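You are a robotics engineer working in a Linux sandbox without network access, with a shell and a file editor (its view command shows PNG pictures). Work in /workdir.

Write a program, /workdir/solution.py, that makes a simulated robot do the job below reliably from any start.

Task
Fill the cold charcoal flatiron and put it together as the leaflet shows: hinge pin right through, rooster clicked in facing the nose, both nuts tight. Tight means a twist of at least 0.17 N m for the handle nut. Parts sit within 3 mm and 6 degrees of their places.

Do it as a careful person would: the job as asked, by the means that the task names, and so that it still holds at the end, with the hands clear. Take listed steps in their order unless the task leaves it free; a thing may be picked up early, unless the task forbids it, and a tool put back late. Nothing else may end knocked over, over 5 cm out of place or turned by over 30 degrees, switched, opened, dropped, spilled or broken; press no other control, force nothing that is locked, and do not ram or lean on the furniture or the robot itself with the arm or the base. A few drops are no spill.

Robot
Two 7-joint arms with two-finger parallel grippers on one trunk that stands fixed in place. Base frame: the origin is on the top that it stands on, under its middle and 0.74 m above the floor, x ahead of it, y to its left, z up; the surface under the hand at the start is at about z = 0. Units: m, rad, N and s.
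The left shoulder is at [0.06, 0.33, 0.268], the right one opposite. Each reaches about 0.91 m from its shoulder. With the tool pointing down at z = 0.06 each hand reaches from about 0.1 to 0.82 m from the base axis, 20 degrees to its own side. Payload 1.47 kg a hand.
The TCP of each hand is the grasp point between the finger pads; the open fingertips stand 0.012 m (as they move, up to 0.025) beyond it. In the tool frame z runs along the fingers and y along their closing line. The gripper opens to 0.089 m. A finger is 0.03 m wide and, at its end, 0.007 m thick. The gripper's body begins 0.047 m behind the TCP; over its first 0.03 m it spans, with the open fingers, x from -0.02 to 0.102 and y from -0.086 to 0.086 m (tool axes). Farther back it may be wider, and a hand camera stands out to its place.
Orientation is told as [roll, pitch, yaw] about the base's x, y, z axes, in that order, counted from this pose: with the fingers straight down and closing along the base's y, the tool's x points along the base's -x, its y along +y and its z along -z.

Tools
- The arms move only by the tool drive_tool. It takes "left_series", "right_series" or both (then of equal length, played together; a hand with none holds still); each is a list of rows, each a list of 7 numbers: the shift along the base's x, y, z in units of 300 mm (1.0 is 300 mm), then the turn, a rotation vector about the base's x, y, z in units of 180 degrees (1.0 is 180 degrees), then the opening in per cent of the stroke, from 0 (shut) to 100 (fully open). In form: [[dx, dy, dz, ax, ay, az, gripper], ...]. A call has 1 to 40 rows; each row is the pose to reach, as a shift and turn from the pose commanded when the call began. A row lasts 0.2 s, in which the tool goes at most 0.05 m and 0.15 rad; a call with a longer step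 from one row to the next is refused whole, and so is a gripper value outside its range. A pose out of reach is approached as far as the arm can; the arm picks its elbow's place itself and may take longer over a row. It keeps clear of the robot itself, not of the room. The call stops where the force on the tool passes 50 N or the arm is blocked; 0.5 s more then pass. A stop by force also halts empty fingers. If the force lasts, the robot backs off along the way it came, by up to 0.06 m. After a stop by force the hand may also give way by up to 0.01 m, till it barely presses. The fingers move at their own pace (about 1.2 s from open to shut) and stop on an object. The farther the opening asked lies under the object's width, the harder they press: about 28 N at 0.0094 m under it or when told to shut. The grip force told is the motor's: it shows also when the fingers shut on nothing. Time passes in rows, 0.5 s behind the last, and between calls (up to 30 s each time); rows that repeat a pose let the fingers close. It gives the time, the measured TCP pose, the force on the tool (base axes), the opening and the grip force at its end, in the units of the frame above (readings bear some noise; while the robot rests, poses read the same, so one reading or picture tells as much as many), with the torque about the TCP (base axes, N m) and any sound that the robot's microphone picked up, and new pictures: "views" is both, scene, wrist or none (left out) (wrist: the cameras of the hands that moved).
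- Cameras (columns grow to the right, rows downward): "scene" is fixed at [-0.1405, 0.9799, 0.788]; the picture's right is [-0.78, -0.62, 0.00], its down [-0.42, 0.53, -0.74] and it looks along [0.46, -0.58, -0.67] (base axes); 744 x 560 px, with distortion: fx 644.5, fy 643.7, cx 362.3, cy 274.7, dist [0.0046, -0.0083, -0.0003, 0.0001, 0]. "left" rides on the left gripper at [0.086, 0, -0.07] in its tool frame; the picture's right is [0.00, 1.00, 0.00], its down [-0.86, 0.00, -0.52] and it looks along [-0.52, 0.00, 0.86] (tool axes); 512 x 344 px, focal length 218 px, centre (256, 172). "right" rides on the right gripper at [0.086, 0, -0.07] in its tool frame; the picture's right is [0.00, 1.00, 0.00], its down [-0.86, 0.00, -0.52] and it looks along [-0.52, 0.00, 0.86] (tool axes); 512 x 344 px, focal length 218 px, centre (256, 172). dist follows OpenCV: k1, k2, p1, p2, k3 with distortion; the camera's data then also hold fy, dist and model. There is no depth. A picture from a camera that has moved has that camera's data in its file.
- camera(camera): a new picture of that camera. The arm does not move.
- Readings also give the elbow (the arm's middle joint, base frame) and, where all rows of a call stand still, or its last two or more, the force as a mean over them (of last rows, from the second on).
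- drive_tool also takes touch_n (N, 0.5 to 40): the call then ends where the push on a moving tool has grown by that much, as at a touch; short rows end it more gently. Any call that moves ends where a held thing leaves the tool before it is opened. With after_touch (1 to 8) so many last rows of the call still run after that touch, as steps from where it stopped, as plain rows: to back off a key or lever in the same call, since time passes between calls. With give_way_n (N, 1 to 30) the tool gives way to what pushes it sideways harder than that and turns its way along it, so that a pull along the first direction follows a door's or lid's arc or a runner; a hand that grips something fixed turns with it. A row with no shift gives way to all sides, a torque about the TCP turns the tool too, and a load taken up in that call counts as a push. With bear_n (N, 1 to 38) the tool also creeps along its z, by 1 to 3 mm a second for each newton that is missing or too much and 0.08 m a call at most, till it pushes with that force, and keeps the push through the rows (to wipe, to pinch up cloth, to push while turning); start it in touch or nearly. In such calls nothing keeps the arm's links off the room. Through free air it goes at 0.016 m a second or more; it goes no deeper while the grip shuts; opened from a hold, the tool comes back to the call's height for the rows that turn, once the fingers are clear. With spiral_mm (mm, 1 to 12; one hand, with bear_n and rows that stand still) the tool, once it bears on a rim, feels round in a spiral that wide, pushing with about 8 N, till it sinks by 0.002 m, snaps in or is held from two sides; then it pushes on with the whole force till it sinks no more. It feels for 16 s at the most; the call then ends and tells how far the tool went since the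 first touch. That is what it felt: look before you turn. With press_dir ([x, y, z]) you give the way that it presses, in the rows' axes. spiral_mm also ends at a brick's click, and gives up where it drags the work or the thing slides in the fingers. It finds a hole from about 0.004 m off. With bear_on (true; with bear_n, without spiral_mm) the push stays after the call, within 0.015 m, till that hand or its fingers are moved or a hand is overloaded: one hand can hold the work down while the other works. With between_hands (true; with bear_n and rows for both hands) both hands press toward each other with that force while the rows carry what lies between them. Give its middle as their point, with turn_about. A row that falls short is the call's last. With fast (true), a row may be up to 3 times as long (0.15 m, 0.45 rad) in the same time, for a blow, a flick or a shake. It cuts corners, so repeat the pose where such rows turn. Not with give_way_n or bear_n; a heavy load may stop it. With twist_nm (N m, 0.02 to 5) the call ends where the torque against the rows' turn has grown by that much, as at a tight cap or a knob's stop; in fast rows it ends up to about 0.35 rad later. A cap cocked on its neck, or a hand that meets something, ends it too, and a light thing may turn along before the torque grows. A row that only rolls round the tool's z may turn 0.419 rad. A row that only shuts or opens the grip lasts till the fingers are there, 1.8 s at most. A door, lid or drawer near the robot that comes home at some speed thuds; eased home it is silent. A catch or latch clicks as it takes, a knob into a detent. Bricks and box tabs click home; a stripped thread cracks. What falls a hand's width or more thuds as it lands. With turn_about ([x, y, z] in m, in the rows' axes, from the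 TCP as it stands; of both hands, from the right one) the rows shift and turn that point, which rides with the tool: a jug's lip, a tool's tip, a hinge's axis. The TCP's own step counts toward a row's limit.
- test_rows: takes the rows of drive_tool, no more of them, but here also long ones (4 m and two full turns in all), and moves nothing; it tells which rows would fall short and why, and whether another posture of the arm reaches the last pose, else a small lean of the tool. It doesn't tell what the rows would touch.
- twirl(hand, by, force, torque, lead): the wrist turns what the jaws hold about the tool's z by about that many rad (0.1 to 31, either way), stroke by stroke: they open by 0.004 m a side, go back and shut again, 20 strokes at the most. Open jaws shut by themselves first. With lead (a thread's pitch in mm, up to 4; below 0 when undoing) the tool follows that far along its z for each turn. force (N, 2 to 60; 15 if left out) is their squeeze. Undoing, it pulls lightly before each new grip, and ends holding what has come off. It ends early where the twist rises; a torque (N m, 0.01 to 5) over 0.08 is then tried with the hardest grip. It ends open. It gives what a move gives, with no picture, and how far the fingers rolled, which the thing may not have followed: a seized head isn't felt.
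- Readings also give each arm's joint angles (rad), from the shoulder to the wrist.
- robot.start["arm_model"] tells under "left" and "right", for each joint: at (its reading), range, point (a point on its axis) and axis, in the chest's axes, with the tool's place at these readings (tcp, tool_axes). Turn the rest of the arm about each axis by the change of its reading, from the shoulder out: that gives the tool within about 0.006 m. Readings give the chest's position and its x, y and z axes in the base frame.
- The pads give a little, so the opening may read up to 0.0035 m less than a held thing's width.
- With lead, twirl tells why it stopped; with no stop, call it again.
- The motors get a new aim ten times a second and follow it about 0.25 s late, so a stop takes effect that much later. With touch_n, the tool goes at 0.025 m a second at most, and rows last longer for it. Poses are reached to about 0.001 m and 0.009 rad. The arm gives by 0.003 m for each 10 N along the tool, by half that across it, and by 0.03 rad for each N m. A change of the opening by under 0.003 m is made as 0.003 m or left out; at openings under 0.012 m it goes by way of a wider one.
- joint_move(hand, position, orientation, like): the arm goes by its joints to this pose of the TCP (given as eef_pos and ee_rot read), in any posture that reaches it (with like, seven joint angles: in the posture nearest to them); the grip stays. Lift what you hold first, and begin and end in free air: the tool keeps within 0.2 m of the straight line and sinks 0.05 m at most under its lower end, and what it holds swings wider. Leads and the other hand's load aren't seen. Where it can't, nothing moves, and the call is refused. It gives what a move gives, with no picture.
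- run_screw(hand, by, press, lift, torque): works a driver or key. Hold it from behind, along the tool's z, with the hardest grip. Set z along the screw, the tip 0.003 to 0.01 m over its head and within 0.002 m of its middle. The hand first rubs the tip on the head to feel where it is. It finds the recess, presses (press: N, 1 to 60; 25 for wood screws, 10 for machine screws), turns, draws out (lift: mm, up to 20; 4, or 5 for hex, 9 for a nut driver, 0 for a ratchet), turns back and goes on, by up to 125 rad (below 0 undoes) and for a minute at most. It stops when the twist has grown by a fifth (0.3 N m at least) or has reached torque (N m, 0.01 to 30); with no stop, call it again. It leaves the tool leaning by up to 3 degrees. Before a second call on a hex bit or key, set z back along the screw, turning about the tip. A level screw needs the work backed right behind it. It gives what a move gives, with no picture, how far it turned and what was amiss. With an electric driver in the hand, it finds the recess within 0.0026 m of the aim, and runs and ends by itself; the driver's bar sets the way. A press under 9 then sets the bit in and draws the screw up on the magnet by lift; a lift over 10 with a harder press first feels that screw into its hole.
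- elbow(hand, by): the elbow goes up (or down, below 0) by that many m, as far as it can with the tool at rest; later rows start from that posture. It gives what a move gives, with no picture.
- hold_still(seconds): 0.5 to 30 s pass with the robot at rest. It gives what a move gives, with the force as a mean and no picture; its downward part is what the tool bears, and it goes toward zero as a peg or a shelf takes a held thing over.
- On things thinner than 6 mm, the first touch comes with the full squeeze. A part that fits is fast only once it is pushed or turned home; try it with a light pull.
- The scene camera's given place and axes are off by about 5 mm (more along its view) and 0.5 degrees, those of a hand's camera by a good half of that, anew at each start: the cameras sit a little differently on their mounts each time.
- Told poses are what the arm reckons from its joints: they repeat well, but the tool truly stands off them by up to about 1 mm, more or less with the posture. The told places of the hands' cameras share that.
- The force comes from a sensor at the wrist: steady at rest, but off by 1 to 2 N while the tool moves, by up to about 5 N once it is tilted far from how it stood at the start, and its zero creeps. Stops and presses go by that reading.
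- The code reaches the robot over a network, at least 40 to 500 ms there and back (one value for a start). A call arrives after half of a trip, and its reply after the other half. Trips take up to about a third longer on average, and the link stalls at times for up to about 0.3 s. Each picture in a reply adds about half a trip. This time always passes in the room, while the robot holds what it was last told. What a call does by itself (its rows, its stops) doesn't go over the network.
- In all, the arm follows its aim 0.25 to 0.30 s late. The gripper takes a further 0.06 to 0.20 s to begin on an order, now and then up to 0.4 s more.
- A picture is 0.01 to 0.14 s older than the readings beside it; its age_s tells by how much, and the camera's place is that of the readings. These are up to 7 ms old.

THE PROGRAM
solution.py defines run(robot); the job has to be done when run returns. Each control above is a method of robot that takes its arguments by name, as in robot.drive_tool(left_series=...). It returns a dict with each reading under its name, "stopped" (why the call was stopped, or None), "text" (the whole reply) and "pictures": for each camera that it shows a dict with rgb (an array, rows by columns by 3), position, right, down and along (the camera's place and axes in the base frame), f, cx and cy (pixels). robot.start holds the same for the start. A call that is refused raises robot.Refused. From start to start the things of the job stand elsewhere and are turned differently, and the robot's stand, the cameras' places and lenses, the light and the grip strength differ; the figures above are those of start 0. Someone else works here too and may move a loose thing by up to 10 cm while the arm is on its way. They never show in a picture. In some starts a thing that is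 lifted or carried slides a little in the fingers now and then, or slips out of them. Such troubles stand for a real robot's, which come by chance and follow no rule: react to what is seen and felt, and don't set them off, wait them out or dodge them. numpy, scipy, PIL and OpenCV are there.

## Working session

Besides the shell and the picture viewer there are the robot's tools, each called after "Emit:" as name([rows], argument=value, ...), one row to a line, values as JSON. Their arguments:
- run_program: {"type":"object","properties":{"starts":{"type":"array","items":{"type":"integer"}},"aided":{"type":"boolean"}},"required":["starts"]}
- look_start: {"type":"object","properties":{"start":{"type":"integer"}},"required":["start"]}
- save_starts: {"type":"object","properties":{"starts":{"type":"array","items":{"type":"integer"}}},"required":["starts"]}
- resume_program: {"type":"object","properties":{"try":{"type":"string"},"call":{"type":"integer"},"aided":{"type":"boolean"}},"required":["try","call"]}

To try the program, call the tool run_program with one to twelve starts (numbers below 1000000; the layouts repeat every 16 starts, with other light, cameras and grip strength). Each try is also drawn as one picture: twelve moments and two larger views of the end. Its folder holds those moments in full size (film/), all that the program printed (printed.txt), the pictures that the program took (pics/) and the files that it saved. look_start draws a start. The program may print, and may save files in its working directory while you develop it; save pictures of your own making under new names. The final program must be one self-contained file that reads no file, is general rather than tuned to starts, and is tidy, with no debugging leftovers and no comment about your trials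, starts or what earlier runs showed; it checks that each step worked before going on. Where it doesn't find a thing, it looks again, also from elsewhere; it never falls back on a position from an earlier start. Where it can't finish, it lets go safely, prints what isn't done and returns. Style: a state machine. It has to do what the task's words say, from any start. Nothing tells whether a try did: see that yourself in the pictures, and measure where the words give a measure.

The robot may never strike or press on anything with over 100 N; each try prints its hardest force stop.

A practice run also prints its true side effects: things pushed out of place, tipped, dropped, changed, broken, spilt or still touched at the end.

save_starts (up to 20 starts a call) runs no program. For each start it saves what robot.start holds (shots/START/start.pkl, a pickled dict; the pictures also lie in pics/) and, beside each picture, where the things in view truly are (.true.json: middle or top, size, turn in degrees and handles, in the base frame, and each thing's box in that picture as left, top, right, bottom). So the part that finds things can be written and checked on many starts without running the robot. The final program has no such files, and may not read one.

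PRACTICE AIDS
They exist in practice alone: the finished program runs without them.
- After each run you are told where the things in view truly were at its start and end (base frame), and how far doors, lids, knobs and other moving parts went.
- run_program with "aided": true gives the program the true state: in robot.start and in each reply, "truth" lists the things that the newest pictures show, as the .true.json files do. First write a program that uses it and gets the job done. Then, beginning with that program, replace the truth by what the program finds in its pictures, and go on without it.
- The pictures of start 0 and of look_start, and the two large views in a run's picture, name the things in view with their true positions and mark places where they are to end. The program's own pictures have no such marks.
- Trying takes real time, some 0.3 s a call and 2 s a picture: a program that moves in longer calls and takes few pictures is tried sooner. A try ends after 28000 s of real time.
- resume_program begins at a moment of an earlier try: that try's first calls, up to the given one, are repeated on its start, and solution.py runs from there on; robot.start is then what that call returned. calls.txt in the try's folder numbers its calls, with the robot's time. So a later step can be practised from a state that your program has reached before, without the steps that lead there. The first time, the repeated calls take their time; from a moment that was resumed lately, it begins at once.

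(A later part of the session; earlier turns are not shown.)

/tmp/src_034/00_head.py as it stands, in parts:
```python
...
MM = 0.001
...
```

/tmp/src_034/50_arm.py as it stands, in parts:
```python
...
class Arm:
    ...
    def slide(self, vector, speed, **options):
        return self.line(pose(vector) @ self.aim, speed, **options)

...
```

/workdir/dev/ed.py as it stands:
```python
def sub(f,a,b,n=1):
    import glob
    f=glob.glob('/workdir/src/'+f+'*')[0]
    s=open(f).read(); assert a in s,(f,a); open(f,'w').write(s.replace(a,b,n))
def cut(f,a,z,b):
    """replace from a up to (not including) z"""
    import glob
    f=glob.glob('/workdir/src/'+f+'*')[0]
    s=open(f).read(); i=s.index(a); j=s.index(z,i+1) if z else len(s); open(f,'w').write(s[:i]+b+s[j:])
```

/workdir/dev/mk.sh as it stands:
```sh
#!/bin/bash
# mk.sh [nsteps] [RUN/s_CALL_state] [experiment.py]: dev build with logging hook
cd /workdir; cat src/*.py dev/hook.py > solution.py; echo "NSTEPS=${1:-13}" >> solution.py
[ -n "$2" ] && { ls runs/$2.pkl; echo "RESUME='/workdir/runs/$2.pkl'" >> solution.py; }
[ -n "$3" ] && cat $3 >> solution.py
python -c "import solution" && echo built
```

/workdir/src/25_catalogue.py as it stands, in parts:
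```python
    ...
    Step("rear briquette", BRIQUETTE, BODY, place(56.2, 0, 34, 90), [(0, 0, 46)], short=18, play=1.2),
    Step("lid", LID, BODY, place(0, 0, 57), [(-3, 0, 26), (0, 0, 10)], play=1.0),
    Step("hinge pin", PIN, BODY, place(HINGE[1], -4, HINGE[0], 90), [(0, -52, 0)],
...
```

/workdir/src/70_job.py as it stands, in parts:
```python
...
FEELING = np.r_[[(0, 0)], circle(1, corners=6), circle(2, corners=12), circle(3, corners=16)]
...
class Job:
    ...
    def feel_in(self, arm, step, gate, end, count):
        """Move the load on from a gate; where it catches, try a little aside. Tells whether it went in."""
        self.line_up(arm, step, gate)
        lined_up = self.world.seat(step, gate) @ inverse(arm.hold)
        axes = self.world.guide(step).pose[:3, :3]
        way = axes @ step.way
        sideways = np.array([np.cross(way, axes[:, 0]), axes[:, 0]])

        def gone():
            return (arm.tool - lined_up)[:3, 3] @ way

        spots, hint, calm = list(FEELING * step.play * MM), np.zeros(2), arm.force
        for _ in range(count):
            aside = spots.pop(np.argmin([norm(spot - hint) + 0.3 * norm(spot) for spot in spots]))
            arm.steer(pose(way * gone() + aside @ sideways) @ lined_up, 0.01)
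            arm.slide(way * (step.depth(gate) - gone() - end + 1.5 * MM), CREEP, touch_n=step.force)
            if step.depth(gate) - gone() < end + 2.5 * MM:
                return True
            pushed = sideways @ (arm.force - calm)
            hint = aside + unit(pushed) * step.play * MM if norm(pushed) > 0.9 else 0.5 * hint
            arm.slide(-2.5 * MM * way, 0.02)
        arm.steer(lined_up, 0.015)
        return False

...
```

```bash
cd /workdir && grep -c "snap" runs/03[45]*/log.txt | tr '\n' ' ' | sed 's/runs.//g; s/.log.txt//g'; echo; grep -h "snap" runs/035*/log.txt | cut -c1-100; grep -h -A3 "CLICK" runs/035_start41/log.txt | cut -c1-150; grep "FITTED rooster" runs/035_start41/log.txt | cut -c1-190;  grep -B12 -A3 "NOTIN lid" runs/035_start44/log.txt | sed 's/^\([0-9]*\) [0-9]*s */\1 /; s/  */ /g; s/drive_tool stopped in row//' | cut -c1-150; dev/E 035 1.9
```

```text
034_start16:1 034_start17:1 034_start2:1 034_start20:1 034_start22:1 034_start25:1 034_start29:1 034_start31:1 035_start33:0 035_start35:0 035_start36:1 035_start37:0 035_start38:0 035_start39:1 035_start40:1 035_start41:1 035_start42:0 035_start43:1 035_start44:1 035_start46:1 
533 923s     drive_tool heard: snap F [-14.2, 1.0, 25.0] z 0.1128 w 0.0082
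517 859s     drive_tool heard: snap F [-12.8, 0.8, 25.5] z 0.1105 w 0.008
524 903s     drive_tool heard: snap F [-15.9, -3.3, 30.4] z 0.112 w 0.008
605 1020s     drive_tool heard: snap F [-7.8, -0.2, 19.1] z 0.111 w 0.0079
500 943s     drive_tool heard: snap F [-10.3, 3.2, 21.1] z 0.1113 w 0.008
592 1023s     drive_tool heard: snap F [-13.7, -4.3, 30.4] z 0.1099 w 0.008
471 739s     drive_tool heard: snap F [-12.4, 0.5, 25.8] z 0.1098 w 0.0082
601 1015s CLICK rooster cpu 86
605 1020s     drive_tool heard: snap F [-7.8, -0.2, 19.1] z 0.111 w 0.0079
606 1021s RELEASE rooster cpu 86
608 1024s FIND rooster cpu 86
619 1038s   v111 FITTED rooster True [0.55, 0.56, 0.56] False [-0.3 -0.4  0.1][-0.  0. -0.] TRUE d=[-0.   0.6 -0.1] yaw -90/-90 tilt 0/0
935 1841s   v150 FITTED rooster True [0.49, 0.5, 0.54] False [ 0.8 -0.2  0.2][ 0.   0.  -0.8] TRUE d=[-0.9  0.4 -1.1] yaw -92/-92 tilt 0/0
380 v71 load [0.66, 0.66, 0.66] [ 1. -0.2 0.2][ 0.2 0.3 -0.7] w 0.0107 TRUE d=[-0.5 0.1 -0.5] yaw -89/-89 tilt 0/0
380 v71 guide [0.72, 0.73] [ 0. -0.2 -0. ][ 0. 0. -0.] TRUE d=[-0.5 -1.1 -0.4] yaw -90/-90 tilt 0/0
383 v72 load [0.64, 0.64, 0.64] [ 0. 0. -0.][0. 0. 0.] w 0.0107 TRUE d=[-0.7 0.2 -0.6] yaw -90/-90 tilt 0/0
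383 v72 guide [0.71, 0.73] [ 0. -0.2 -0. ][ 0. 0. -0.] TRUE d=[-0.8 -1.1 -0.4] yaw -90/-90 tilt 0/0
385 IN lid (-3, 0, 26) calls 2 [-2.7 0.8 8.3][-0.1 -0.2 -0.2] F [ 0.2 0. -6. ]
387 v73 load [0.65, 0.64, 0.64] [-0. -0.1 -0. ][-0. -0. -0.1] w 0.0107 TRUE d=[-0.9 0.1 -0.7] yaw -90/-90 tilt 0/0
387 v73 guide [0.71, 0.71] [ 0. -0.1 -0. ][ 0. 0. -0.] TRUE d=[-0.8 -1.1 -0.4] yaw -90/-90 tilt 0/0
390 v74 load [0.65, 0.65, 0.65] [ 0. -0. -0.][-0. -0. 0.] w 0.0107 TRUE d=[-0.5 -0.5 -0.6] yaw -90/-90 tilt 0/0
390 v74 guide [0.68, 0.69] [ 0. -0.1 -0. ][-0. 0. -0.] TRUE d=[-0.9 -1.1 -0.4] yaw -90/-90 tilt 0/0
392  6 (left hand): touch F [-0.1, 0.9, -6.4] z 0.1319 w 0.0107
396  2 (left hand): touch F [1.1, 0.8, -6.7] z 0.1345 w 0.0107
400  3 (left hand): touch F [0.9, 1.4, -6.9] z 0.1362 w 0.0107
403 NOTIN lid (0, 0, 10) calls 13 [ 0.1 -0.2 10.4][-0. -0. 0.2] F [ 0.4 2.5 -5. ]
405 v75 load [0.65, 0.65, 0.64] [-0. 0.1 -0.1][-0.1 -0. -0.1] w 0.0107 TRUE d=[-0.2 0.3 -0.9] yaw -90/-90 tilt 0/0
405 v75 guide [0.7, 0.7] [ 0. 0.1 -0. ][-0. 0. -0.] TRUE d=[-0.9 -0.2 -0.4] yaw -90/-90 tilt 0/0
407  3 (left hand): touch F [0.3, 0.9, -6.6] z 0.1369 w 0.0107
411  3 (left hand): touch F [1.5, 1.5, -7.2] z 0.1391 w 0.0107
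415  4 (left hand): touch F [0.4, 0.8, -6.5] z 0.1407 w 0.0107
419  2 (left hand): touch F [1.1, 1.1, -7.0] z 0.1432 w 0.0107
423  5 (left hand): touch F [0.2, 0.8, -6.3] z 0.1425 w 0.0107
427  3 (left hand): touch F [0.3, 1.1, -5.8] z 0.144 w 0.0107
431  3 (left hand): touch F [0.4, 1.4, -6.2] z 0.146 w 0.0107
434 NOTIN lid (0, 0, 10) calls 29 [ 1.2 1.3 17. ][-0.2 -1. 0.1] F [-3. 1.6 11.3]
436 v76 load [0.63, 0.63, 0.63] [-0. -0.7 0.7][ 0.7 -0. 0.2] w 0.0112 TRUE d=[-0.3 -0.1 -0.2] yaw -90/-90 tilt 2/2
436 v76 guide [0.72, 0.74] [ 0.1 0. -0. ][-0. 0. -0.] TRUE d=[-0.9 -0.3 0.6] yaw -90/-90 tilt 0/0
437  3 (left hand): touch F [0.3, -0.1, -6.3] z 0.1446 w 0.0112
start33 2 bri(-5.0,2.2,0.0;6)
start35 2 bri(-5.0,1.2,0.0;0)
start36 11 bri(-2.0,0.2,0.0;-2) pin(-2.0,0.7,-0.5;-1)
start37 6 gra(2.0,0.7,0.0;0)
start38 2 bri(-9.0,0.2,0.0;0)
start39 11 pin(-2.0,-0.3,-0.5;0)
start40 11 
start41 11 bri(1.8,2.2,0.0;2) pin(-2.3,0.6,-0.5;-1)
start42 2 bri(-9.0,1.2,0.0;0)
start43 11 bri(-1.0,2.2,0.0;2)
start44 11 
start46 11 gra(1.0,1.7,0.0;0) bri(2.0,1.2,0.0;-1)
```

```bash
cd /workdir && cat > /tmp/e.py <<'EOF'
exec(open('/workdir/dev/ed.py').read())
sub('70','spots, hint, calm = list(FEELING * step.play * MM), np.zeros(2), arm.force','spots, hint, calm, deepest = list(FEELING * step.play * MM), np.zeros(2), arm.force, 0')
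sub('70','''            arm.slide(-2.5 * MM * way, 0.02)
''','''            deepest = max(deepest, gone())
            arm.slide(way * min(0, deepest - 2.5 * MM - gone()), 0.02)
''')
sub('25','(0, 0, 10)], play=1.0)','(0, 0, 10)], play=1.0, force=3)')
EOF
grep -c deepest src/70_job.py; grep -q deepest src/70_job.py || python /tmp/e.py; sed -n '/def feel_in/,/def push_home/p' src/70_job.py
```

```text
0
    def feel_in(self, arm, step, gate, end, count):
        """Move the load on from a gate; where it catches, try a little aside. Tells whether it went in."""
        self.line_up(arm, step, gate)
        lined_up = self.world.seat(step, gate) @ inverse(arm.hold)
        axes = self.world.guide(step).pose[:3, :3]
        way = axes @ step.way
        sideways = np.array([np.cross(way, axes[:, 0]), axes[:, 0]])

        def gone():
            return (arm.tool - lined_up)[:3, 3] @ way

        spots, hint, calm, deepest = list(FEELING * step.play * MM), np.zeros(2), arm.force, 0
        for _ in range(count):
            aside = spots.pop(np.argmin([norm(spot - hint) + 0.3 * norm(spot) for spot in spots]))
            arm.steer(pose(way * gone() + aside @ sideways) @ lined_up, 0.01)
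            arm.slide(way * (step.depth(gate) - gone() - end + 1.5 * MM), CREEP, touch_n=step.force)
            if step.depth(gate) - gone() < end + 2.5 * MM:
                return True
            pushed = sideways @ (arm.force - calm)
            hint = aside + unit(pushed) * step.play * MM if norm(pushed) > 0.9 else 0.5 * hint
            deepest = max(deepest, gone())
            arm.slide(way * min(0, deepest - 2.5 * MM - gone()), 0.02)
        arm.steer(lined_up, 0.015)
        return False

    def push_home(self):
```

```bash
cd /workdir && for d in runs/0[23]*/; do case $d in *028_start10*) continue;; esac; [ -f $d/log.txt ] && grep -A1 "left the tool" $d/log.txt | grep -v "^--" | sed 's/; the commanded pose is now the measured one//; s/drive_tool//; s/stopped in //; s/F \[.*\] z/z/; s/the held thing left the tool//' | paste - - | sed "s|^|${d:5} |" | cut -c1-170; done; dev/mk.sh
```

```text
023_start0/ 469 746s      row 5 (left hand):  z 0.1109 w 0.0	470 748s TROUBLE travel the lid has left the fingers [0.28, 0.67]
030_start16/ 702 1254s      heard: thud; row 8 (left hand):  z 0.2201 w 0.032	703 1255s TROUBLE travel the heat shield has left the fingers [0.7, 0.7]
032_start16/ 552 948s      row 27 (left hand):  z 0.1179 w 0.0177	553 950s TROUBLE travel the briquette has left the fingers [0.81, 0.81]
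032_start17/ 858 1399s      row 12 (left hand):  z 0.2325 w 0.0	859 1400s TROUBLE travel the nut has left the fingers [0.38, 0.45]
032_start20/ 748 1252s      row 3 (left hand):  z 0.1403 w 0.0	749 1254s TROUBLE travel the hinge pin has left the fingers [0.54, 0.55]
034_start16/ 455 801s      row 6 (left hand):  z 0.1395 w 0.0	456 803s TROUBLE travel the rooster has left the fingers [0.51, 0.51]
034_start16/ 672 1157s      row 6 (left hand):  z 0.0678 w 0.0	673 1159s TROUBLE lift the rooster has left the fingers [0.52, 0.52]
034_start20/ 573 1053s      row 6 (left hand):  z 0.0637 w 0.0	574 1055s TROUBLE lift the rooster has left the fingers [0.51, 0.52]
034_start20/ 599 1102s      row 20 (left hand):  z 0.0822 w 0.0	600 1104s TROUBLE travel the rooster has left the fingers [0.51, 0.51]
034_start22/ 760 1166s      row 6 (left hand):  z 0.0614 w 0.0	761 1167s TROUBLE lift the handle has left the fingers [0.65, 0.65]
034_start22/ 1062 1749s      row 6 (left hand):  z 0.0639 w 0.0	1063 1750s TROUBLE lift the nut has left the fingers [0.52, 0.52]
built
```

Emit:
run_program(starts=[33,37,38,48,49,51,52,54,56,58,61,63], aided=true)

```text
start 33: the program ran to its end; ended at 1779 s after 915 calls; force stops 0; side effects: none; picture: runs/037_start33/film.png
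truly, at the start (base frame, m): fire grate middle [0.125, 0.508, 0.023], turned 124.0 degrees; charcoal briquette middle [0.389, 0.717, 0.012], turned 87.0 degrees; charcoal briquette middle [0.424, 0.485, 0.021], turned 101.0 degrees; charcoal briquette middle [0.26, 0.508, 0.021], turned 0.0 degrees; flatiron lid middle [0.13, 0.038, 0.058], turned -99.0 degrees; hinge pin middle [0.372, 0.145, 0.026], turned -90.0 degrees; heat shield middle [0.376, 0.254, 0.015], turned 139.0 degrees; wooden handle middle [0.336, -0.076, 0.02], turned 96.0 degrees; rooster latch middle [0.401, 0.392, 0.017], turned 153.0 degrees; handle nut middle [0.54, 0.048, 0.007], turned 58.0 degrees; handle nut middle [0.488, -0.024, 0.007], turned -156.0 degrees; flatiron body middle [0.242, 0.3, 0.05], turned -90.0 degrees; charcoal flatiron leaflet middle [0.578, 0.321, 0.133], turned -89.0 degrees; charcoal flatiron work board middle [0.292, 0.3, 0.017], turned -90.0 degrees
truly, at the end (base frame, m): flatiron lid middle [0.243, 0.3, 0.118], turned -91.0 degrees; hinge pin middle [0.237, 0.204, 0.079], turned -91.0 degrees; heat shield middle [0.243, 0.295, 0.095], turned 89.0 degrees; wooden handle middle [0.242, 0.295, 0.146], turned 89.0 degrees; rooster latch middle [0.243, 0.383, 0.087], turned -90.0 degrees; handle nut middle [0.242, 0.248, 0.164], turned 82.0 degrees; handle nut middle [0.243, 0.34, 0.164], turned 113.0 degrees
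truly, parts that move: pink mailer right inner wall turns from 90 (shut) to 0 (open) degrees: 0 at the start, 0 to 0 on the way, 0 at the end; pink mailer right lid wing turns from 90 (shut) to 0 (open) degrees: 0 at the start, 0 to 0 on the way, 0 at the end
the iron is put together

start 37: the program ran to its end; ended at 1627 s after 866 calls; force stops 0; side effects: none; picture: runs/037_start37/film.png
truly, at the start (base frame, m): fire grate middle [0.23, 0.565, 0.025], turned 58.0 degrees; charcoal briquette middle [0.353, 0.614, 0.021], turned -18.0 degrees; charcoal briquette middle [0.466, 0.465, 0.021], turned 85.0 degrees; charcoal briquette middle [0.204, 0.422, 0.021], turned -143.0 degrees; flatiron lid middle [0.198, -0.052, 0.061], turned 42.0 degrees; hinge pin middle [0.422, 0.095, 0.026], turned -90.0 degrees; heat shield middle [0.441, 0.316, 0.015], turned 4.0 degrees; wooden handle middle [0.441, -0.003, 0.02], turned -37.0 degrees; rooster latch middle [0.272, 0.437, 0.017], turned -10.0 degrees; handle nut middle [0.428, -0.086, 0.016], turned -30.0 degrees; handle nut middle [0.556, -0.107, 0.007], turned 19.0 degrees; coiled strap middle [0.06, 0.831, 0.009], turned 90.0 degrees; folded orange pouch middle [0.16, 0.815, 0.009], turned -96.0 degrees; flatiron body middle [0.292, 0.25, 0.05], turned -90.0 degrees; charcoal flatiron work board middle [0.342, 0.25, 0.017], turned -90.0 degrees; folded green pouch middle [0.26, 0.85, 0.009], turned -86.0 degrees
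truly, at the end (base frame, m): flatiron lid middle [0.292, 0.25, 0.118], turned -90.0 degrees; hinge pin middle [0.287, 0.154, 0.079], turned -90.0 degrees; heat shield middle [0.292, 0.243, 0.095], turned 90.0 degrees; wooden handle middle [0.291, 0.244, 0.146], turned 90.0 degrees; rooster latch middle [0.292, 0.332, 0.087], turned -90.0 degrees; handle nut middle [0.292, 0.29, 0.164], turned -9.0 degrees; handle nut middle [0.292, 0.198, 0.164], turned 164.0 degrees; folded orange pouch middle [0.16, 0.815, 0.009], turned -96.0 degrees; coiled strap middle [0.06, 0.831, 0.009], turned 90.0 degrees; pink mailer right inner wall middle [0.11, 0.956, 0.002], turned to 0.0 degrees (shut 90.0, open 0.0)
truly, parts that move: pink mailer right inner wall turns from 90 (shut) to 0 (open) degrees: 0 at the start, 0 to 0 on the way, 0 at the end
the iron is put together

start 38: the program ran to its end; ended at 1979 s after 1001 calls; force stops 0; side effects: none; picture: runs/037_start38/film.png
truly, at the start (base frame, m): fire grate middle [0.21, 0.502, 0.027], turned 42.0 degrees; charcoal briquette middle [0.381, 0.629, 0.021], turned 57.0 degrees; charcoal briquette middle [0.252, 0.655, 0.021], turned -105.0 degrees; charcoal briquette middle [0.415, 0.482, 0.021], turned -35.0 degrees; flatiron lid middle [0.218, -0.026, 0.061], turned -102.0 degrees; hinge pin middle [0.372, 0.145, 0.026], turned -90.0 degrees; heat shield middle [0.409, 0.268, 0.015], turned 85.0 degrees; wooden handle middle [0.541, 0.008, 0.011], turned -163.0 degrees; rooster latch middle [0.161, 0.289, 0.017], turned 50.0 degrees; handle nut middle [0.415, 0.067, 0.016], turned -108.0 degrees; handle nut middle [0.402, 0.012, 0.016], turned -80.0 degrees; charcoal flatiron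 leaflet middle [0.577, 0.382, 0.133], turned -90.0 degrees; flatiron body middle [0.242, 0.299, 0.05], turned -90.0 degrees; charcoal flatiron work board middle [0.292, 0.3, 0.017], turned -90.0 degrees
truly, at the end (base frame, m): flatiron lid middle [0.242, 0.3, 0.118], turned -91.0 degrees; hinge pin middle [0.237, 0.203, 0.079], turned -90.0 degrees; heat shield middle [0.243, 0.294, 0.095], turned 89.0 degrees; wooden handle middle [0.243, 0.295, 0.146], turned -91.0 degrees; rooster latch middle [0.242, 0.382, 0.087], turned -89.0 degrees; handle nut middle [0.243, 0.34, 0.164], turned 43.0 degrees; folded orange pouch middle [0.11, 0.865, 0.009], turned -96.0 degrees; coiled strap middle [0.011, 0.881, 0.009], turned 90.0 degrees
truly, parts that move: pink mailer right inner wall turns from 90 (shut) to 0 (open) degrees: 0 at the start, 0 to 0 on the way, 0 at the end
the iron is put together

start 48: the program ran to its end; ended at 1800 s after 919 calls; force stops 0; side effects: none; picture: runs/037_start48/film.png
truly, at the start (base frame, m): fire grate middle [0.198, 0.595, 0.023], turned -53.0 degrees; charcoal briquette middle [0.301, 0.739, 0.012], turned -30.0 degrees; charcoal briquette middle [0.46, 0.432, 0.021], turned -84.0 degrees; charcoal briquette middle [0.452, 0.631, 0.021], turned 77.0 degrees; flatiron lid middle [0.24, 0.026, 0.061], turned 58.0 degrees; hinge pin middle [0.422, 0.145, 0.026], turned -90.0 degrees; heat shield middle [0.417, 0.252, 0.015], turned 110.0 degrees; wooden handle middle [0.377, 0.025, 0.02], turned -90.0 degrees; rooster latch middle [0.496, 0.576, 0.008], turned 14.0 degrees; handle nut middle [0.419, 0.041, 0.016], turned 175.0 degrees; handle nut middle [0.54, -0.014, 0.007], turned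 -116.0 degrees; charcoal flatiron leaflet middle [0.616, 0.28, 0.133], turned -86.0 degrees; flatiron body middle [0.292, 0.3, 0.05], turned -90.0 degrees; charcoal flatiron work board middle [0.342, 0.3, 0.017], turned -90.0 degrees
truly, at the end (base frame, m): flatiron lid middle [0.292, 0.3, 0.118], turned -91.0 degrees; hinge pin middle [0.287, 0.204, 0.079], turned -90.0 degrees; heat shield middle [0.292, 0.294, 0.095], turned -91.0 degrees; wooden handle middle [0.292, 0.295, 0.146], turned 89.0 degrees; rooster latch middle [0.292, 0.383, 0.087], turned -90.0 degrees; handle nut middle [0.292, 0.248, 0.164], turned -180.0 degrees; handle nut middle [0.293, 0.34, 0.164], turned 90.0 degrees; folded orange pouch middle [0.16, 0.865, 0.009], turned -96.0 degrees; folded green pouch middle [0.26, 0.9, 0.009], turned -86.0 degrees
truly, parts that move: pink mailer right inner wall turns from 90 (shut) to 0 (open) degrees: 0 at the start, 0 to 0 on the way, 0 at the end; pink mailer right lid wing turns from 90 (shut) to 0 (open) degrees: 0 at the start, 0 to 0 on the way, 0 at the end; pink mailer right back ear turns from 90 (shut) to 0 (open) degrees: 0 at the start, 0 to 0 on the way, 0 at the end; pink mailer right wall top turns from 90 (shut) to 0 (open) degrees: 0 at the start, 0 to 0 on the way, 0 at the end
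the iron is put together

start 49: the program ran to its end; ended at 2060 s after 1006 calls; force stops 0; side effects: none; picture: runs/037_start49/film.png
truly, at the start (base frame, m): charcoal briquette middle [0.389, 0.717, 0.012], turned 87.0 degrees; charcoal briquette middle [0.424, 0.485, 0.021], turned 101.0 degrees; charcoal briquette middle [0.26, 0.508, 0.021], turned 0.0 degrees; flatiron lid middle [0.13, 0.038, 0.058], turned -99.0 degrees; hinge pin middle [0.372, 0.145, 0.026], turned -90.0 degrees; heat shield middle [0.376, 0.254, 0.015], turned 139.0 degrees; wooden handle middle [0.336, -0.076, 0.02], turned 96.0 degrees; rooster latch middle [0.401, 0.392, 0.017], turned 153.0 degrees; handle nut middle [0.54, 0.048, 0.007], turned 58.0 degrees; handle nut middle [0.488, -0.024, 0.007], turned -156.0 degrees; charcoal flatiron leaflet middle [0.578, 0.321, 0.133], turned -89.0 degrees; flatiron body middle [0.242, 0.3, 0.05], turned -90.0 degrees; charcoal flatiron work board middle [0.292, 0.3, 0.017], turned -90.0 degrees
truly, at the end (base frame, m): flatiron lid middle [0.243, 0.299, 0.118], turned -91.0 degrees; hinge pin middle [0.237, 0.203, 0.079], turned -90.0 degrees; heat shield middle [0.242, 0.293, 0.095], turned -90.0 degrees; wooden handle middle [0.243, 0.293, 0.146], turned 89.0 degrees; rooster latch middle [0.243, 0.381, 0.087], turned -90.0 degrees; handle nut middle [0.242, 0.247, 0.164], turned -111.0 degrees; handle nut middle [0.243, 0.339, 0.164], turned -37.0 degrees
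truly, parts that move: pink mailer right inner wall turns from 90 (shut) to 0 (open) degrees: 0 at the start, 0 to 0 on the way, 0 at the end; pink mailer right lid wing turns from 90 (shut) to 0 (open) degrees: 0 at the start, 0 to 0 on the way, 0 at the end
the iron is put together

start 51: the program ran to its end; ended at 1726 s after 839 calls; force stops 0; side effects: none; picture: runs/037_start51/film.png
truly, at the start (base frame, m): fire grate middle [0.211, 0.519, 0.027], turned -48.0 degrees; charcoal briquette middle [0.42, 0.611, 0.021], turned 25.0 degrees; charcoal briquette middle [0.385, 0.45, 0.021], turned 72.0 degrees; charcoal briquette middle [0.415, 0.541, 0.021], turned 101.0 degrees; flatiron lid middle [0.198, -0.053, 0.061], turned 28.0 degrees; hinge pin middle [0.372, 0.145, 0.026], turned -90.0 degrees; heat shield middle [0.354, 0.25, 0.015], turned -74.0 degrees; wooden handle middle [0.429, -0.091, 0.018], turned -31.0 degrees; rooster latch middle [0.371, 0.689, 0.01], turned -55.0 degrees; handle nut middle [0.379, 0.084, 0.016], turned 35.0 degrees; handle nut middle [0.5, 0.012, 0.007], turned 108.0 degrees; flatiron body middle [0.242, 0.3, 0.05], turned -90.0 degrees; charcoal flatiron leaflet middle [0.567, 0.334, 0.133], turned -91.0 degrees; charcoal flatiron work board middle [0.292, 0.3, 0.017], turned -90.0 degrees
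truly, at the end (base frame, m): flatiron lid middle [0.243, 0.3, 0.118], turned -91.0 degrees; hinge pin middle [0.237, 0.204, 0.079], turned -90.0 degrees; heat shield middle [0.243, 0.293, 0.095], turned 90.0 degrees; wooden handle middle [0.243, 0.293, 0.146], turned 90.0 degrees; rooster latch middle [0.242, 0.383, 0.087], turned -90.0 degrees; handle nut middle [0.242, 0.248, 0.164], turned 41.0 degrees; handle nut middle [0.243, 0.34, 0.164], turned 58.0 degrees
truly, parts that move: pink mailer right inner wall turns from 90 (shut) to 0 (open) degrees: 0 at the start, 0 to 0 on the way, 0 at the end
the iron is put together

start 52: the program ran to its end; ended at 1731 s after 926 calls; force stops 0; side effects: none; picture: runs/037_start52/film.png
truly, at the start (base frame, m): fire grate middle [0.143, 0.581, 0.023], turned 23.0 degrees; charcoal briquette middle [0.286, 0.623, 0.021], turned 58.0 degrees; charcoal briquette middle [0.374, 0.517, 0.021], turned 11.0 degrees; charcoal briquette middle [0.469, 0.602, 0.012], turned -25.0 degrees; flatiron lid middle [0.196, 0.003, 0.061], turned 95.0 degrees; hinge pin middle [0.372, 0.145, 0.026], turned -90.0 degrees; heat shield middle [0.372, 0.279, 0.015], turned 19.0 degrees; wooden handle middle [0.34, 0.006, 0.02], turned -54.0 degrees; rooster latch middle [0.165, 0.232, 0.017], turned 92.0 degrees; handle nut middle [0.423, 0.078, 0.016], turned 64.0 degrees; handle nut middle [0.523, 0.009, 0.007], turned -106.0 degrees; charcoal flatiron leaflet middle [0.565, 0.3, 0.133], turned -90.0 degrees; charcoal flatiron work board middle [0.292, 0.3, 0.017], turned -90.0 degrees; flatiron body middle [0.242, 0.299, 0.05], turned -90.0 degrees
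truly, at the end (base frame, m): flatiron lid middle [0.242, 0.3, 0.118], turned -91.0 degrees; hinge pin middle [0.237, 0.204, 0.079], turned -90.0 degrees; heat shield middle [0.243, 0.294, 0.095], turned 89.0 degrees; wooden handle middle [0.242, 0.294, 0.146], turned -91.0 degrees; rooster latch middle [0.243, 0.382, 0.087], turned -90.0 degrees; handle nut middle [0.242, 0.248, 0.164], turned -109.0 degrees; handle nut middle [0.243, 0.34, 0.164], turned -173.0 degrees
truly, parts that move: pink mailer right inner wall turns from 90 (shut) to 0 (open) degrees: 0 at the start, 0 to 0 on the way, 0 at the end
the iron is put together

start 54: the program ran to its end; ended at 2073 s after 1055 calls; force stops 0; side effects: none; picture: runs/037_start54/film.png
truly, at the start (base frame, m): fire grate middle [0.21, 0.502, 0.027], turned 42.0 degrees; charcoal briquette middle [0.381, 0.629, 0.021], turned 57.0 degrees; charcoal briquette middle [0.252, 0.655, 0.021], turned -105.0 degrees; charcoal briquette middle [0.415, 0.482, 0.021], turned -35.0 degrees; flatiron lid middle [0.218, -0.026, 0.061], turned -102.0 degrees; hinge pin middle [0.372, 0.145, 0.026], turned -90.0 degrees; heat shield middle [0.409, 0.268, 0.015], turned 85.0 degrees; wooden handle middle [0.541, 0.008, 0.011], turned -163.0 degrees; rooster latch middle [0.161, 0.289, 0.017], turned 50.0 degrees; handle nut middle [0.415, 0.067, 0.016], turned -108.0 degrees; handle nut middle [0.402, 0.012, 0.016], turned -80.0 degrees; charcoal flatiron leaflet middle [0.577, 0.382, 0.133], turned -90.0 degrees; charcoal flatiron work board middle [0.292, 0.3, 0.017], turned -90.0 degrees; flatiron body middle [0.242, 0.299, 0.05], turned -90.0 degrees
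truly, at the end (base frame, m): flatiron lid middle [0.243, 0.299, 0.118], turned -90.0 degrees; hinge pin middle [0.237, 0.203, 0.079], turned -90.0 degrees; heat shield middle [0.409, 0.268, 0.015], turned 85.0 degrees; wooden handle middle [0.541, 0.008, 0.011], turned -163.0 degrees; rooster latch middle [0.159, 0.291, 0.017], turned 50.0 degrees; handle nut middle [0.415, 0.067, 0.016], turned -108.0 degrees; handle nut middle [0.402, 0.012, 0.016], turned -80.0 degrees
truly, parts that move: pink mailer right inner wall turns from 90 (shut) to 0 (open) degrees: 0 at the start, 0 to 0 on the way, 0 at the end
not done: rooster, heat shield, handle, front nut, rear nut, hinge pin

start 56: the program ran to its end; ended at 2179 s after 995 calls; force stops 0; side effects: none; picture: runs/037_start56/film.png
truly, at the start (base frame, m): fire grate middle [0.222, 0.656, 0.023], turned -97.0 degrees; charcoal briquette middle [0.118, 0.509, 0.012], turned 17.0 degrees; charcoal briquette middle [0.332, 0.596, 0.021], turned -49.0 degrees; charcoal briquette middle [0.272, 0.496, 0.021], turned 25.0 degrees; flatiron lid middle [0.203, -0.026, 0.061], turned 25.0 degrees; hinge pin middle [0.372, 0.145, 0.026], turned -90.0 degrees; heat shield middle [0.382, 0.28, 0.015], turned 81.0 degrees; wooden handle middle [0.499, -0.067, 0.011], turned -137.0 degrees; rooster latch middle [0.393, 0.435, 0.017], turned -172.0 degrees; handle nut middle [0.374, 0.038, 0.016], turned -161.0 degrees; handle nut middle [0.392, -0.005, 0.016], turned -90.0 degrees; charcoal flatiron leaflet middle [0.564, 0.271, 0.133], turned -95.0 degrees; flatiron body middle [0.242, 0.299, 0.05], turned -90.0 degrees; charcoal flatiron work board middle [0.292, 0.3, 0.017],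 turned -90.0 degrees
truly, at the end (base frame, m): flatiron lid middle [0.242, 0.3, 0.118], turned -90.0 degrees; heat shield middle [0.242, 0.294, 0.095], turned -90.0 degrees; wooden handle middle [0.241, 0.293, 0.146], turned -90.0 degrees; rooster latch middle [0.243, 0.383, 0.087], turned -89.0 degrees; handle nut middle [0.242, 0.34, 0.164], turned 84.0 degrees; folded green pouch middle [0.21, 0.9, 0.009], turned -86.0 degrees
truly, parts that move: pink mailer right inner wall turns from 90 (shut) to 0 (open) degrees: 0 at the start, 0 to 0 on the way, 0 at the end
the iron is put together

start 58: the program ran to its end; ended at 1799 s after 943 calls; force stops 0; side effects: none; picture: runs/037_start58/film.png
truly, at the start (base frame, m): fire grate middle [0.158, 0.59, 0.025], turned 78.0 degrees; charcoal briquette middle [0.257, 0.582, 0.021], turned 154.0 degrees; charcoal briquette middle [0.397, 0.399, 0.021], turned 156.0 degrees; charcoal briquette middle [0.099, 0.428, 0.012], turned -47.0 degrees; flatiron lid middle [0.182, 0.034, 0.061], turned -135.0 degrees; hinge pin middle [0.372, 0.145, 0.026], turned -90.0 degrees; heat shield middle [0.393, 0.255, 0.015], turned -74.0 degrees; wooden handle middle [0.327, 0.025, 0.02], turned -90.0 degrees; rooster latch middle [0.364, 0.496, 0.017], turned -35.0 degrees; handle nut middle [0.44, 0.094, 0.011], turned 145.0 degrees; handle nut middle [0.499, -0.048, 0.007], turned 168.0 degrees; folded orange pouch middle [0.11, 0.865, 0.009], turned -96.0 degrees; coiled strap middle [0.011, 0.881, 0.009], turned 90.0 degrees; folded green pouch middle [0.21, 0.9, 0.009], turned -86.0 degrees; charcoal flatiron leaflet middle [0.574, 0.308, 0.133], turned -90.0 degrees; pink mailer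 right inner wall middle [0.06, 1.006, 0.002], turned to 0.0 degrees (shut 90.0, open 0.0)
truly, at the end (base frame, m): flatiron lid middle [0.242, 0.3, 0.118], turned -90.0 degrees; heat shield middle [0.242, 0.294, 0.095], turned -90.0 degrees; wooden handle middle [0.242, 0.295, 0.146], turned 90.0 degrees; rooster latch middle [0.242, 0.382, 0.087], turned -90.0 degrees; handle nut middle [0.242, 0.248, 0.164], turned -72.0 degrees; handle nut middle [0.243, 0.34, 0.164], turned 121.0 degrees; folded orange pouch middle [0.11, 0.865, 0.009], turned -96.0 degrees; folded green pouch middle [0.21, 0.9, 0.009], turned -86.0 degrees; coiled strap middle [0.011, 0.881, 0.009], turned 90.0 degrees
truly, parts that move: pink mailer right inner wall turns from 90 (shut) to 0 (open) degrees: 0 at the start, 0 to 0 on the way, 0 at the end
the iron is put together

start 61: the program ran to its end; ended at 1688 s after 915 calls; force stops 0; side effects: none; picture: runs/037_start61/film.png
truly, at the start (base frame, m): fire grate middle [0.255, 0.539, 0.027], turned -173.0 degrees; charcoal briquette middle [0.35, 0.681, 0.019], turned 45.0 degrees; charcoal briquette middle [0.422, 0.577, 0.021], turned 160.0 degrees; charcoal briquette middle [0.124, 0.452, 0.012], turned -34.0 degrees; flatiron lid middle [0.189, -0.007, 0.061], turned 77.0 degrees; hinge pin middle [0.372, 0.145, 0.026], turned -90.0 degrees; heat shield middle [0.378, 0.239, 0.015], turned 13.0 degrees; wooden handle middle [0.349, -0.068, 0.02], turned 159.0 degrees; rooster latch middle [0.441, 0.472, 0.011], turned -119.0 degrees; handle nut middle [0.481, 0.011, 0.007], turned 97.0 degrees; handle nut middle [0.412, 0.002, 0.016], turned -78.0 degrees; folded orange pouch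 middle [0.11, 0.865, 0.009], turned -96.0 degrees; coiled strap middle [0.011, 0.881, 0.009], turned 90.0 degrees; charcoal flatiron leaflet middle [0.578, 0.307, 0.133], turned -89.0 degrees; folded green pouch middle [0.21, 0.9, 0.009], turned -86.0 degrees; pink mailer right inner wall middle [0.06, 1.006, 0.002], turned to 0.0 degrees (shut 90.0, open 0.0)
truly, at the end (base frame, m): flatiron lid middle [0.242, 0.3, 0.118], turned -90.0 degrees; hinge pin middle [0.237, 0.204, 0.079], turned -90.0 degrees; heat shield middle [0.243, 0.294, 0.095], turned -90.0 degrees; wooden handle middle [0.243, 0.295, 0.146], turned 89.0 degrees; rooster latch middle [0.243, 0.382, 0.087], turned -90.0 degrees; handle nut middle [0.242, 0.248, 0.164], turned 175.0 degrees; handle nut middle [0.243, 0.34, 0.164], turned 161.0 degrees; folded orange pouch middle [0.11, 0.865, 0.009], turned -96.0 degrees; folded green pouch middle [0.21, 0.9, 0.009], turned -86.0 degrees; coiled strap middle [0.011, 0.881, 0.009], turned 90.0 degrees
truly, parts that move: pink mailer right inner wall turns from 90 (shut) to 0 (open) degrees: 0 at the start, 0 to 0 on the way, 0 at the end; pink mailer right lid wing turns from 90 (shut) to 0 (open) degrees: 0 at the start, 0 to 0 on the way, 0 at the end
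the iron is put together

start 63: the program ran to its end; ended at 1855 s after 932 calls; force stops 0; side effects: none; picture: runs/037_start63/film.png
truly, at the start (base frame, m): fire grate middle [0.317, 0.222, 0.027], turned 2.0 degrees; charcoal briquette middle [0.187, 0.295, 0.018], turned -104.0 degrees; charcoal briquette middle [0.463, 0.275, 0.021], turned 67.0 degrees; charcoal briquette middle [0.458, 0.2, 0.021], turned -12.0 degrees; flatiron lid middle [0.151, -0.068, 0.052], turned -86.0 degrees; hinge pin middle [0.422, -0.105, 0.026], turned -90.0 degrees; heat shield middle [0.427, 0.05, 0.015], turned -90.0 degrees; wooden handle middle [0.595, -0.291, 0.011], turned -16.0 degrees; rooster latch middle [0.394, 0.453, 0.008], turned -94.0 degrees; handle nut middle [0.457, -0.149, 0.016], turned 26.0 degrees; handle nut middle [0.491, -0.226, 0.011], turned 41.0 degrees; flatiron body middle [0.292, 0.049, 0.05], turned -90.0 degrees; charcoal flatiron work board middle [0.342, 0.05, 0.017], turned -90.0 degrees; charcoal flatiron leaflet middle [0.626, 0.041, 0.133], turned -89.0 degrees
truly, at the end (base frame, m): flatiron lid middle [0.292, 0.049, 0.118], turned -91.0 degrees; hinge pin middle [0.287, -0.047, 0.079], turned -91.0 degrees; heat shield middle [0.292, 0.043, 0.095], turned -91.0 degrees; wooden handle middle [0.293, 0.043, 0.146], turned 89.0 degrees; rooster latch middle [0.292, 0.132, 0.087], turned -89.0 degrees; handle nut middle [0.293, 0.089, 0.164], turned -130.0 degrees; handle nut middle [0.292, -0.003, 0.164], turned -108.0 degrees; folded orange pouch middle [0.16, 0.615, 0.009], turned -96.0 degrees; folded green pouch middle [0.26, 0.65, 0.009], turned -86.0 degrees; pink mailer right inner wall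 middle [0.11, 0.756, 0.002], turned to 0.0 degrees (shut 90.0, open 0.0)
truly, parts that move: pink mailer right inner wall turns from 90 (shut) to 0 (open) degrees: 0 at the start, 0 to 0 on the way, 0 at the end; pink mailer right wall top turns from 90 (shut) to 0 (open) degrees: 0 at the start, 0 to 0 on the way, 0 at the end; pink mailer right outer wall turns from 90 (shut) to 0 (open) degrees: -0 at the start, -0 to -0 on the way, -0 at the end; pink mailer right back ear turns from 90 (shut) to 0 (open) degrees: 0 at the start, 0 to 0 on the way, 0 at the end
the iron is put together
```

```bash
cd /workdir; cp -r src data/bak/src_037; dev/S 037 6; dev/L 037_start54 78 190 | grep -v "PRINT\| FIND\| PICK\|INSERT\|guide\|in_place" | cut -c1-150 | head -30
```

```text
== 037_start33 1 drags, in: grat4 hing6 roos6 
555 pick the heat shield is not where it was [0.13, 0.13]
== 037_start37 1 drags, in: grat4 
== 037_start38 7 drags, in: grat4 lid 6 hing6 
709 drive_tool stopped in row 6 (left hand): the held thing left the tool
710 lift the handle has left the fingers [0.63, 0.64]
728 pick the handle is not where it was [0.02, 0.04]
== 037_start48 1 drags, in: grat4 fron11 
761 drive_tool stopped in row 6 (left hand): the held thing left the tool
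762 lift the nut has left the fingers [0.5, 0.49]
780 pick the nut is not where it was [0.01, 0.01]
== 037_start49 1 drags, in: grat4 roos6 
90 pick the grate is not where it was [0.04, 0.09]
565 drive_tool stopped in row 4 (left hand): the held thing left the tool
566 travel the rooster has left the fingers [0.54, 0.55]
== 037_start51 1 drags, in: grat4 lid 7 roos6 hand7 
== 037_start52 3 drags, in: grat4 roos6 
464 pick the fingers did not close on the rooster [0.5, 0.49]
599 pick the heat shield is not where it was [0.19, 0.18]
== 037_start54 14 drags, in: grat4 hing6 
1050 choose the rooster cannot be grasped where it lies [0.42, 0.41]
== 037_start56 2 drags, in: grat4 hing10 hand15 fron15 rear27 
== 037_start58 0 drags, in: grat4 roos6 fron23 
518 pick the heat shield is not where it was [0.04, 0.31]
564 drive_tool stopped in row 6 (left hand): the held thing left the tool
565 lift the heat shield has left the fingers [0.72, 0.72]
== 037_start61 1 drags, in: grat4 roos10 roos11 heat11 hand7 
285 pick the briquette is not where it was [0.02, 0.02]
573 drive_tool stopped in row 5 (left hand): the held thing left the tool
574 travel the heat shield has left the fingers [0.67, 0.67]
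== 037_start63 2 drags, in: grat4 fron7 
808 see_load the nut does not sit in the fingers as it should [0.3, 0.11]
84 v25 inspect rooster True 0.48 [160.6 288.9 16.9] TRUE d=[-0.4 -0.1 -0.1] yaw 50/50 tilt 96/98
84 plan left None DRAG 1.1+0.9 open 22,22 lean 40 [152.8 115 18 ]
84 DRAG grate 
85 shut to 0.0
93 touch F [0.0, -0.7, 0.6] z 0.0441 w 0.0
100 plan right None 0.2+0.2 open 58,58 lean 3 [284.2 65.9 18.2]
111 v28 inspect grate True 0.79 [210.4 501.9 26.8] TRUE d=[ 0.4 -0.1 -0.2] yaw 41/42 tilt 0/0
111 plan left grate 0.5+0.3 open 26,26 lean 15 
119 shut to 0.004
122 v30 load [0.68, 0.69, 0.69] [-0.5 0.4 0 ][0 -0.3 -0.1] w 0.004 TRUE d=[-0.3 -0.5 0.2] yaw 42/42 tilt 0/0
126 v31 load [0.54, 0.6, 0.76] [0.9 0.1 2.8][0 -0.3 0 ] w 0.004 TRUE d=[ 0.5 0 0.2] yaw -90/-90 tilt 0/0
129 v32 load [0.79, 0.8, 0.8] [ 0.1 0 -0.1][0 0 0.] w 0.004 TRUE d=[ 0.3 -0.2 0.1] yaw -90/-90 tilt 0/0
131 touch F [-0.4, 0.1, -1.7] z 0.0746 w 0.004
135 touch F [0.1, 0.2, -2.0] z 0.0746 w 0.004
139 touch F [0.1, -0.2, -1.8] z 0.0744 w 0.004
142 NOTIN grate (0, 0, 57) calls 13 [-0.3 0 56.9][-0.2 0.3 0 ] F [-0.4 0.1 -2.6]
144 v33 load [0.23, 0.23, 0.79] [ 1.6 -0.1 6.9][ 0 -0.4 0 ] w 0.004 TRUE d=[-0.1 0.6 0.1] yaw -90/-90 tilt 1/1
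147 v34 load [0.79, 0.79, 0.79] [ 0 0 -0.][ 0 -0.1 0 ] w 0.004 TRUE d=[0 0.1 0 ] yaw -90/-90 tilt 0/0
150 touch F [-0.3, 0.1, -2.2] z 0.0745 w 0.004
151 IN grate (0, 0, 57) calls 4 [-0.1 -0.3 0.6][ 0.1 0.1 0 ] F [-0.1 0 -2.1]
164 v36 FITTED grate True [0.7, 0.7, 0.7] False [-0.2 -0.3 0.1][ 0.1 0 -0.2] TRUE d=[-0.2 0.2 0.1] yaw -90/-90 tilt 0/0
174 v38 inspect briquette True 0.6 [381 629.2 20.5] TRUE d=[0 0.2 -0.5] yaw 147/57 tilt 0/0
174 plan left front briquette 0.1+6.0 open 76,57 lean 0 
182 shut to 0.054
185 v40 load [0.7, 0.72, 0.72] [-0.1 0.1 0 ][0 0 0.] w 0.054 TRUE d=[-0.6 -0.7 -0.5] yaw -33/57 tilt 1/1
189 v41 load [0.67, 0.67, 0.67] [ 0 -0.1 0 ][-0.1 0 0.1] w 0.054 TRUE d=[ 0.1 -1.2 -0.6] yaw -0/90 tilt 0/0
```

```bash
cd /workdir && dev/L 037_start38 78 175 | grep -v "PRINT\| FIND\| PICK\|INSERT\|guide\|in_place\|shut\| DRAG grate" | cut -c1-150 | head -16; echo; dev/L 037_start54 420 1060 | grep -v "PRINT\| FIND\| PICK\|INSERT\|guide\|in_place\|shut\| DRAG roos" | cut -c1-130 | head -50; sed -n 90,100p runs/037_start54/calls.txt | tr '\n' ';'
```

```text
81 touch F [0.0, 0.1, 0.4] z 0.045 w 0.0
88 plan left None 0.3+0.3 open 40,40 lean 13 [324.7 66.7 18.1]
99 v25 inspect grate True 0.79 [210 502.2 26.8] TRUE d=[ 0 0.2 -0.2] yaw 42/42 tilt 0/0
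99 plan left grate 0.5+0.3 open 26,26 lean 15 
110 v27 load [0.66, 0.66, 0.66] [-0.5 0.2 0 ][ 0.1 -0.3 -0.2] w 0.0041 TRUE d=[-0.2 -0.3 -0.7] yaw 42/42 tilt 0/0
114 v28 load [0.74, 0.75, 0.75] [ 0.1 0.2 -0.1][-0.1 -0.2 0 ] w 0.0041 TRUE d=[-0.9 0.9 0 ] yaw -90/-90 tilt 0/0
117 v29 load [0.77, 0.78, 0.78] [ 0 0 -0.1][0 0 0.] w 0.0041 TRUE d=[-0.2 0.6 0.1] yaw -90/-90 tilt 0/0
120 touch F [0.0, 0.2, -1.9] z 0.0636 w 0.0041
121 IN grate (0, 0, 57) calls 4 [ 0.4 -0.3 0.6][-0.1 -0.2 0 ] F [ 0.1 0.2 -1.9]
134 v31 FITTED grate True [0.67, 0.67, 0.67] False [-0.1 0.2 0.1][0 0 0.] TRUE d=[0.2 0.7 0.1] yaw -90/-90 tilt 0/0
144 v33 inspect briquette True 0.58 [380.7 629.2 20.7] TRUE d=[-0.3 0.2 -0.3] yaw 147/57 tilt 0/0
144 plan left front briquette 0.1+6.0 open 76,57 lean 0 
155 v35 load [0.66, 0.68, 0.67] [-0.3 0 0 ][ 0 0 -0.] w 0.0541 TRUE d=[-0.6 -1.4 -0.7] yaw -33/57 tilt 0/0
159 v36 load [0.71, 0.72, 0.72] [ 0.2 0 0 ][-0.1 0 0.1] w 0.0541 TRUE d=[-0.8 -0.1 0.1] yaw 0/90 tilt 0/1
162 v37 load [0.7, 0.71, 0.72] [0 -0.1 0 ][0 0 0.1] w 0.0541 TRUE d=[-0.5 0.3 0.2] yaw -0/90 tilt 0/1
164 IN front briquette (0, 0, 46) calls 2 [-0.3 0 16.3][ 0.1 -0.1 0 ] F [0 0.5 0.5]

427 v82 FITTED hinge pin True [0.45, 0.46, 0.51] False [ 0.1 -0.8 -0.1][0 0 0.5] TRUE d=[ 0.3 -0.4 1 ] yaw 1/-90 tilt 0/90
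437 v84 inspect rooster False 0.05 [152.9 110.5 16.6] TRUE d=[ -8.1 -178.5 -0.4] yaw 42/50 tilt 98/98
517 v100 inspect rooster True 0.45 [160.7 288.4 17.2] TRUE d=[-0.3 -0.6 0.2] yaw 50/50 tilt 97/98
517 plan left None DRAG 1.8+1.5 open 10,22 lean 50 [153 114.5 18.5]
526 touch F [-0.5, -0.3, 0.0] z 0.0462 w 0.0
528 touch F [-1.9, 0.7, 5.0] z 0.0457 w 0.0
541 v103 inspect rooster False 0.03 [158.8 109.1 16.8] TRUE d=[ -1.2 -179.9 -0.2] yaw 48/50 tilt 98/98
621 v119 inspect rooster True 0.44 [159.7 288.7 16.9] TRUE d=[-0.3 -0.3 -0.1] yaw 51/50 tilt 98/98
621 plan left None DRAG 1.7+0.9 open 22,22 lean 40 [151.8 114.7 18.4]
632 touch F [-0.6, -0.4, 0.1] z 0.044 w 0.0
650 v122 inspect rooster False 0.03 [155.8 109.6 16.8] TRUE d=[ -4.2 -179.4 -0.2] yaw 54/50 tilt 98/98
730 v138 inspect rooster True 0.43 [159.9 289 17.4] TRUE d=[-0.1 0 0.4] yaw 51/50 tilt 98/98
730 plan left None DRAG 2.5+1.5 open 22,15 lean 50 [152.1 115 18.8]
739 touch F [-1.1, -0.4, 0.5] z 0.0425 w 0.0
757 v141 inspect rooster False 0.04 [154.4 110.1 16.7] TRUE d=[ -5.6 -178.9 -0.3] yaw 47/50 tilt 98/98
839 v157 inspect rooster True 0.44 [159.9 288.6 17.1] TRUE d=[-0.1 -0.4 0.1] yaw 51/50 tilt 98/98
839 plan left None DRAG 3.4+0.9 open 22,22 lean 40 [152.1 114.6 18.4]
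848 touch F [-1.1, -0.4, 0.7] z 0.0441 w 0.0
866 v160 inspect rooster False 0.05 [152.1 109.9 16.7] TRUE d=[ -7.9 -180.1 -0.3] yaw 50/50 tilt 97/98
944 v176 inspect rooster True 0.44 [159.7 289.1 16.8] TRUE d=[-0.3 -0.9 -0.2] yaw 50/50 tilt 99/98
944 plan left None DRAG 3.1+1.0 open 15,22 lean 40 [152 115.2 18.3]
955 touch F [-1.2, -0.5, 0.8] z 0.0474 w 0.0
957 touch F [-1.1, -0.2, 4.1] z 0.047 w 0.0
970 v179 inspect rooster False 0.03 [155.8 110 16.8] TRUE d=[ -3.2 -181 -0.2] yaw 55/50 tilt 98/98
1050 v195 inspect rooster True 0.42 [159.4 290.1 16.1] TRUE d=[ 0.4 -0.9 -0.9] yaw 50/50 tilt 99/98
1050 TROUBLE choose the rooster cannot be grasped where it lies [0.42, 0.41]
1050 FINISH rooster 
90 190.7 s camera;91 191.3 s test_rows;92 194.0 s drive_tool;93 196.0 s drive_tool;94 197.2 s drive_tool;95 206.0 s drive_tool;96 214.9 s drive_tool;97 218.2 s drive_tool;98 219.4 s drive_tool;99 220.6 s drive_tool;100 222.2 s drive_tool;
```

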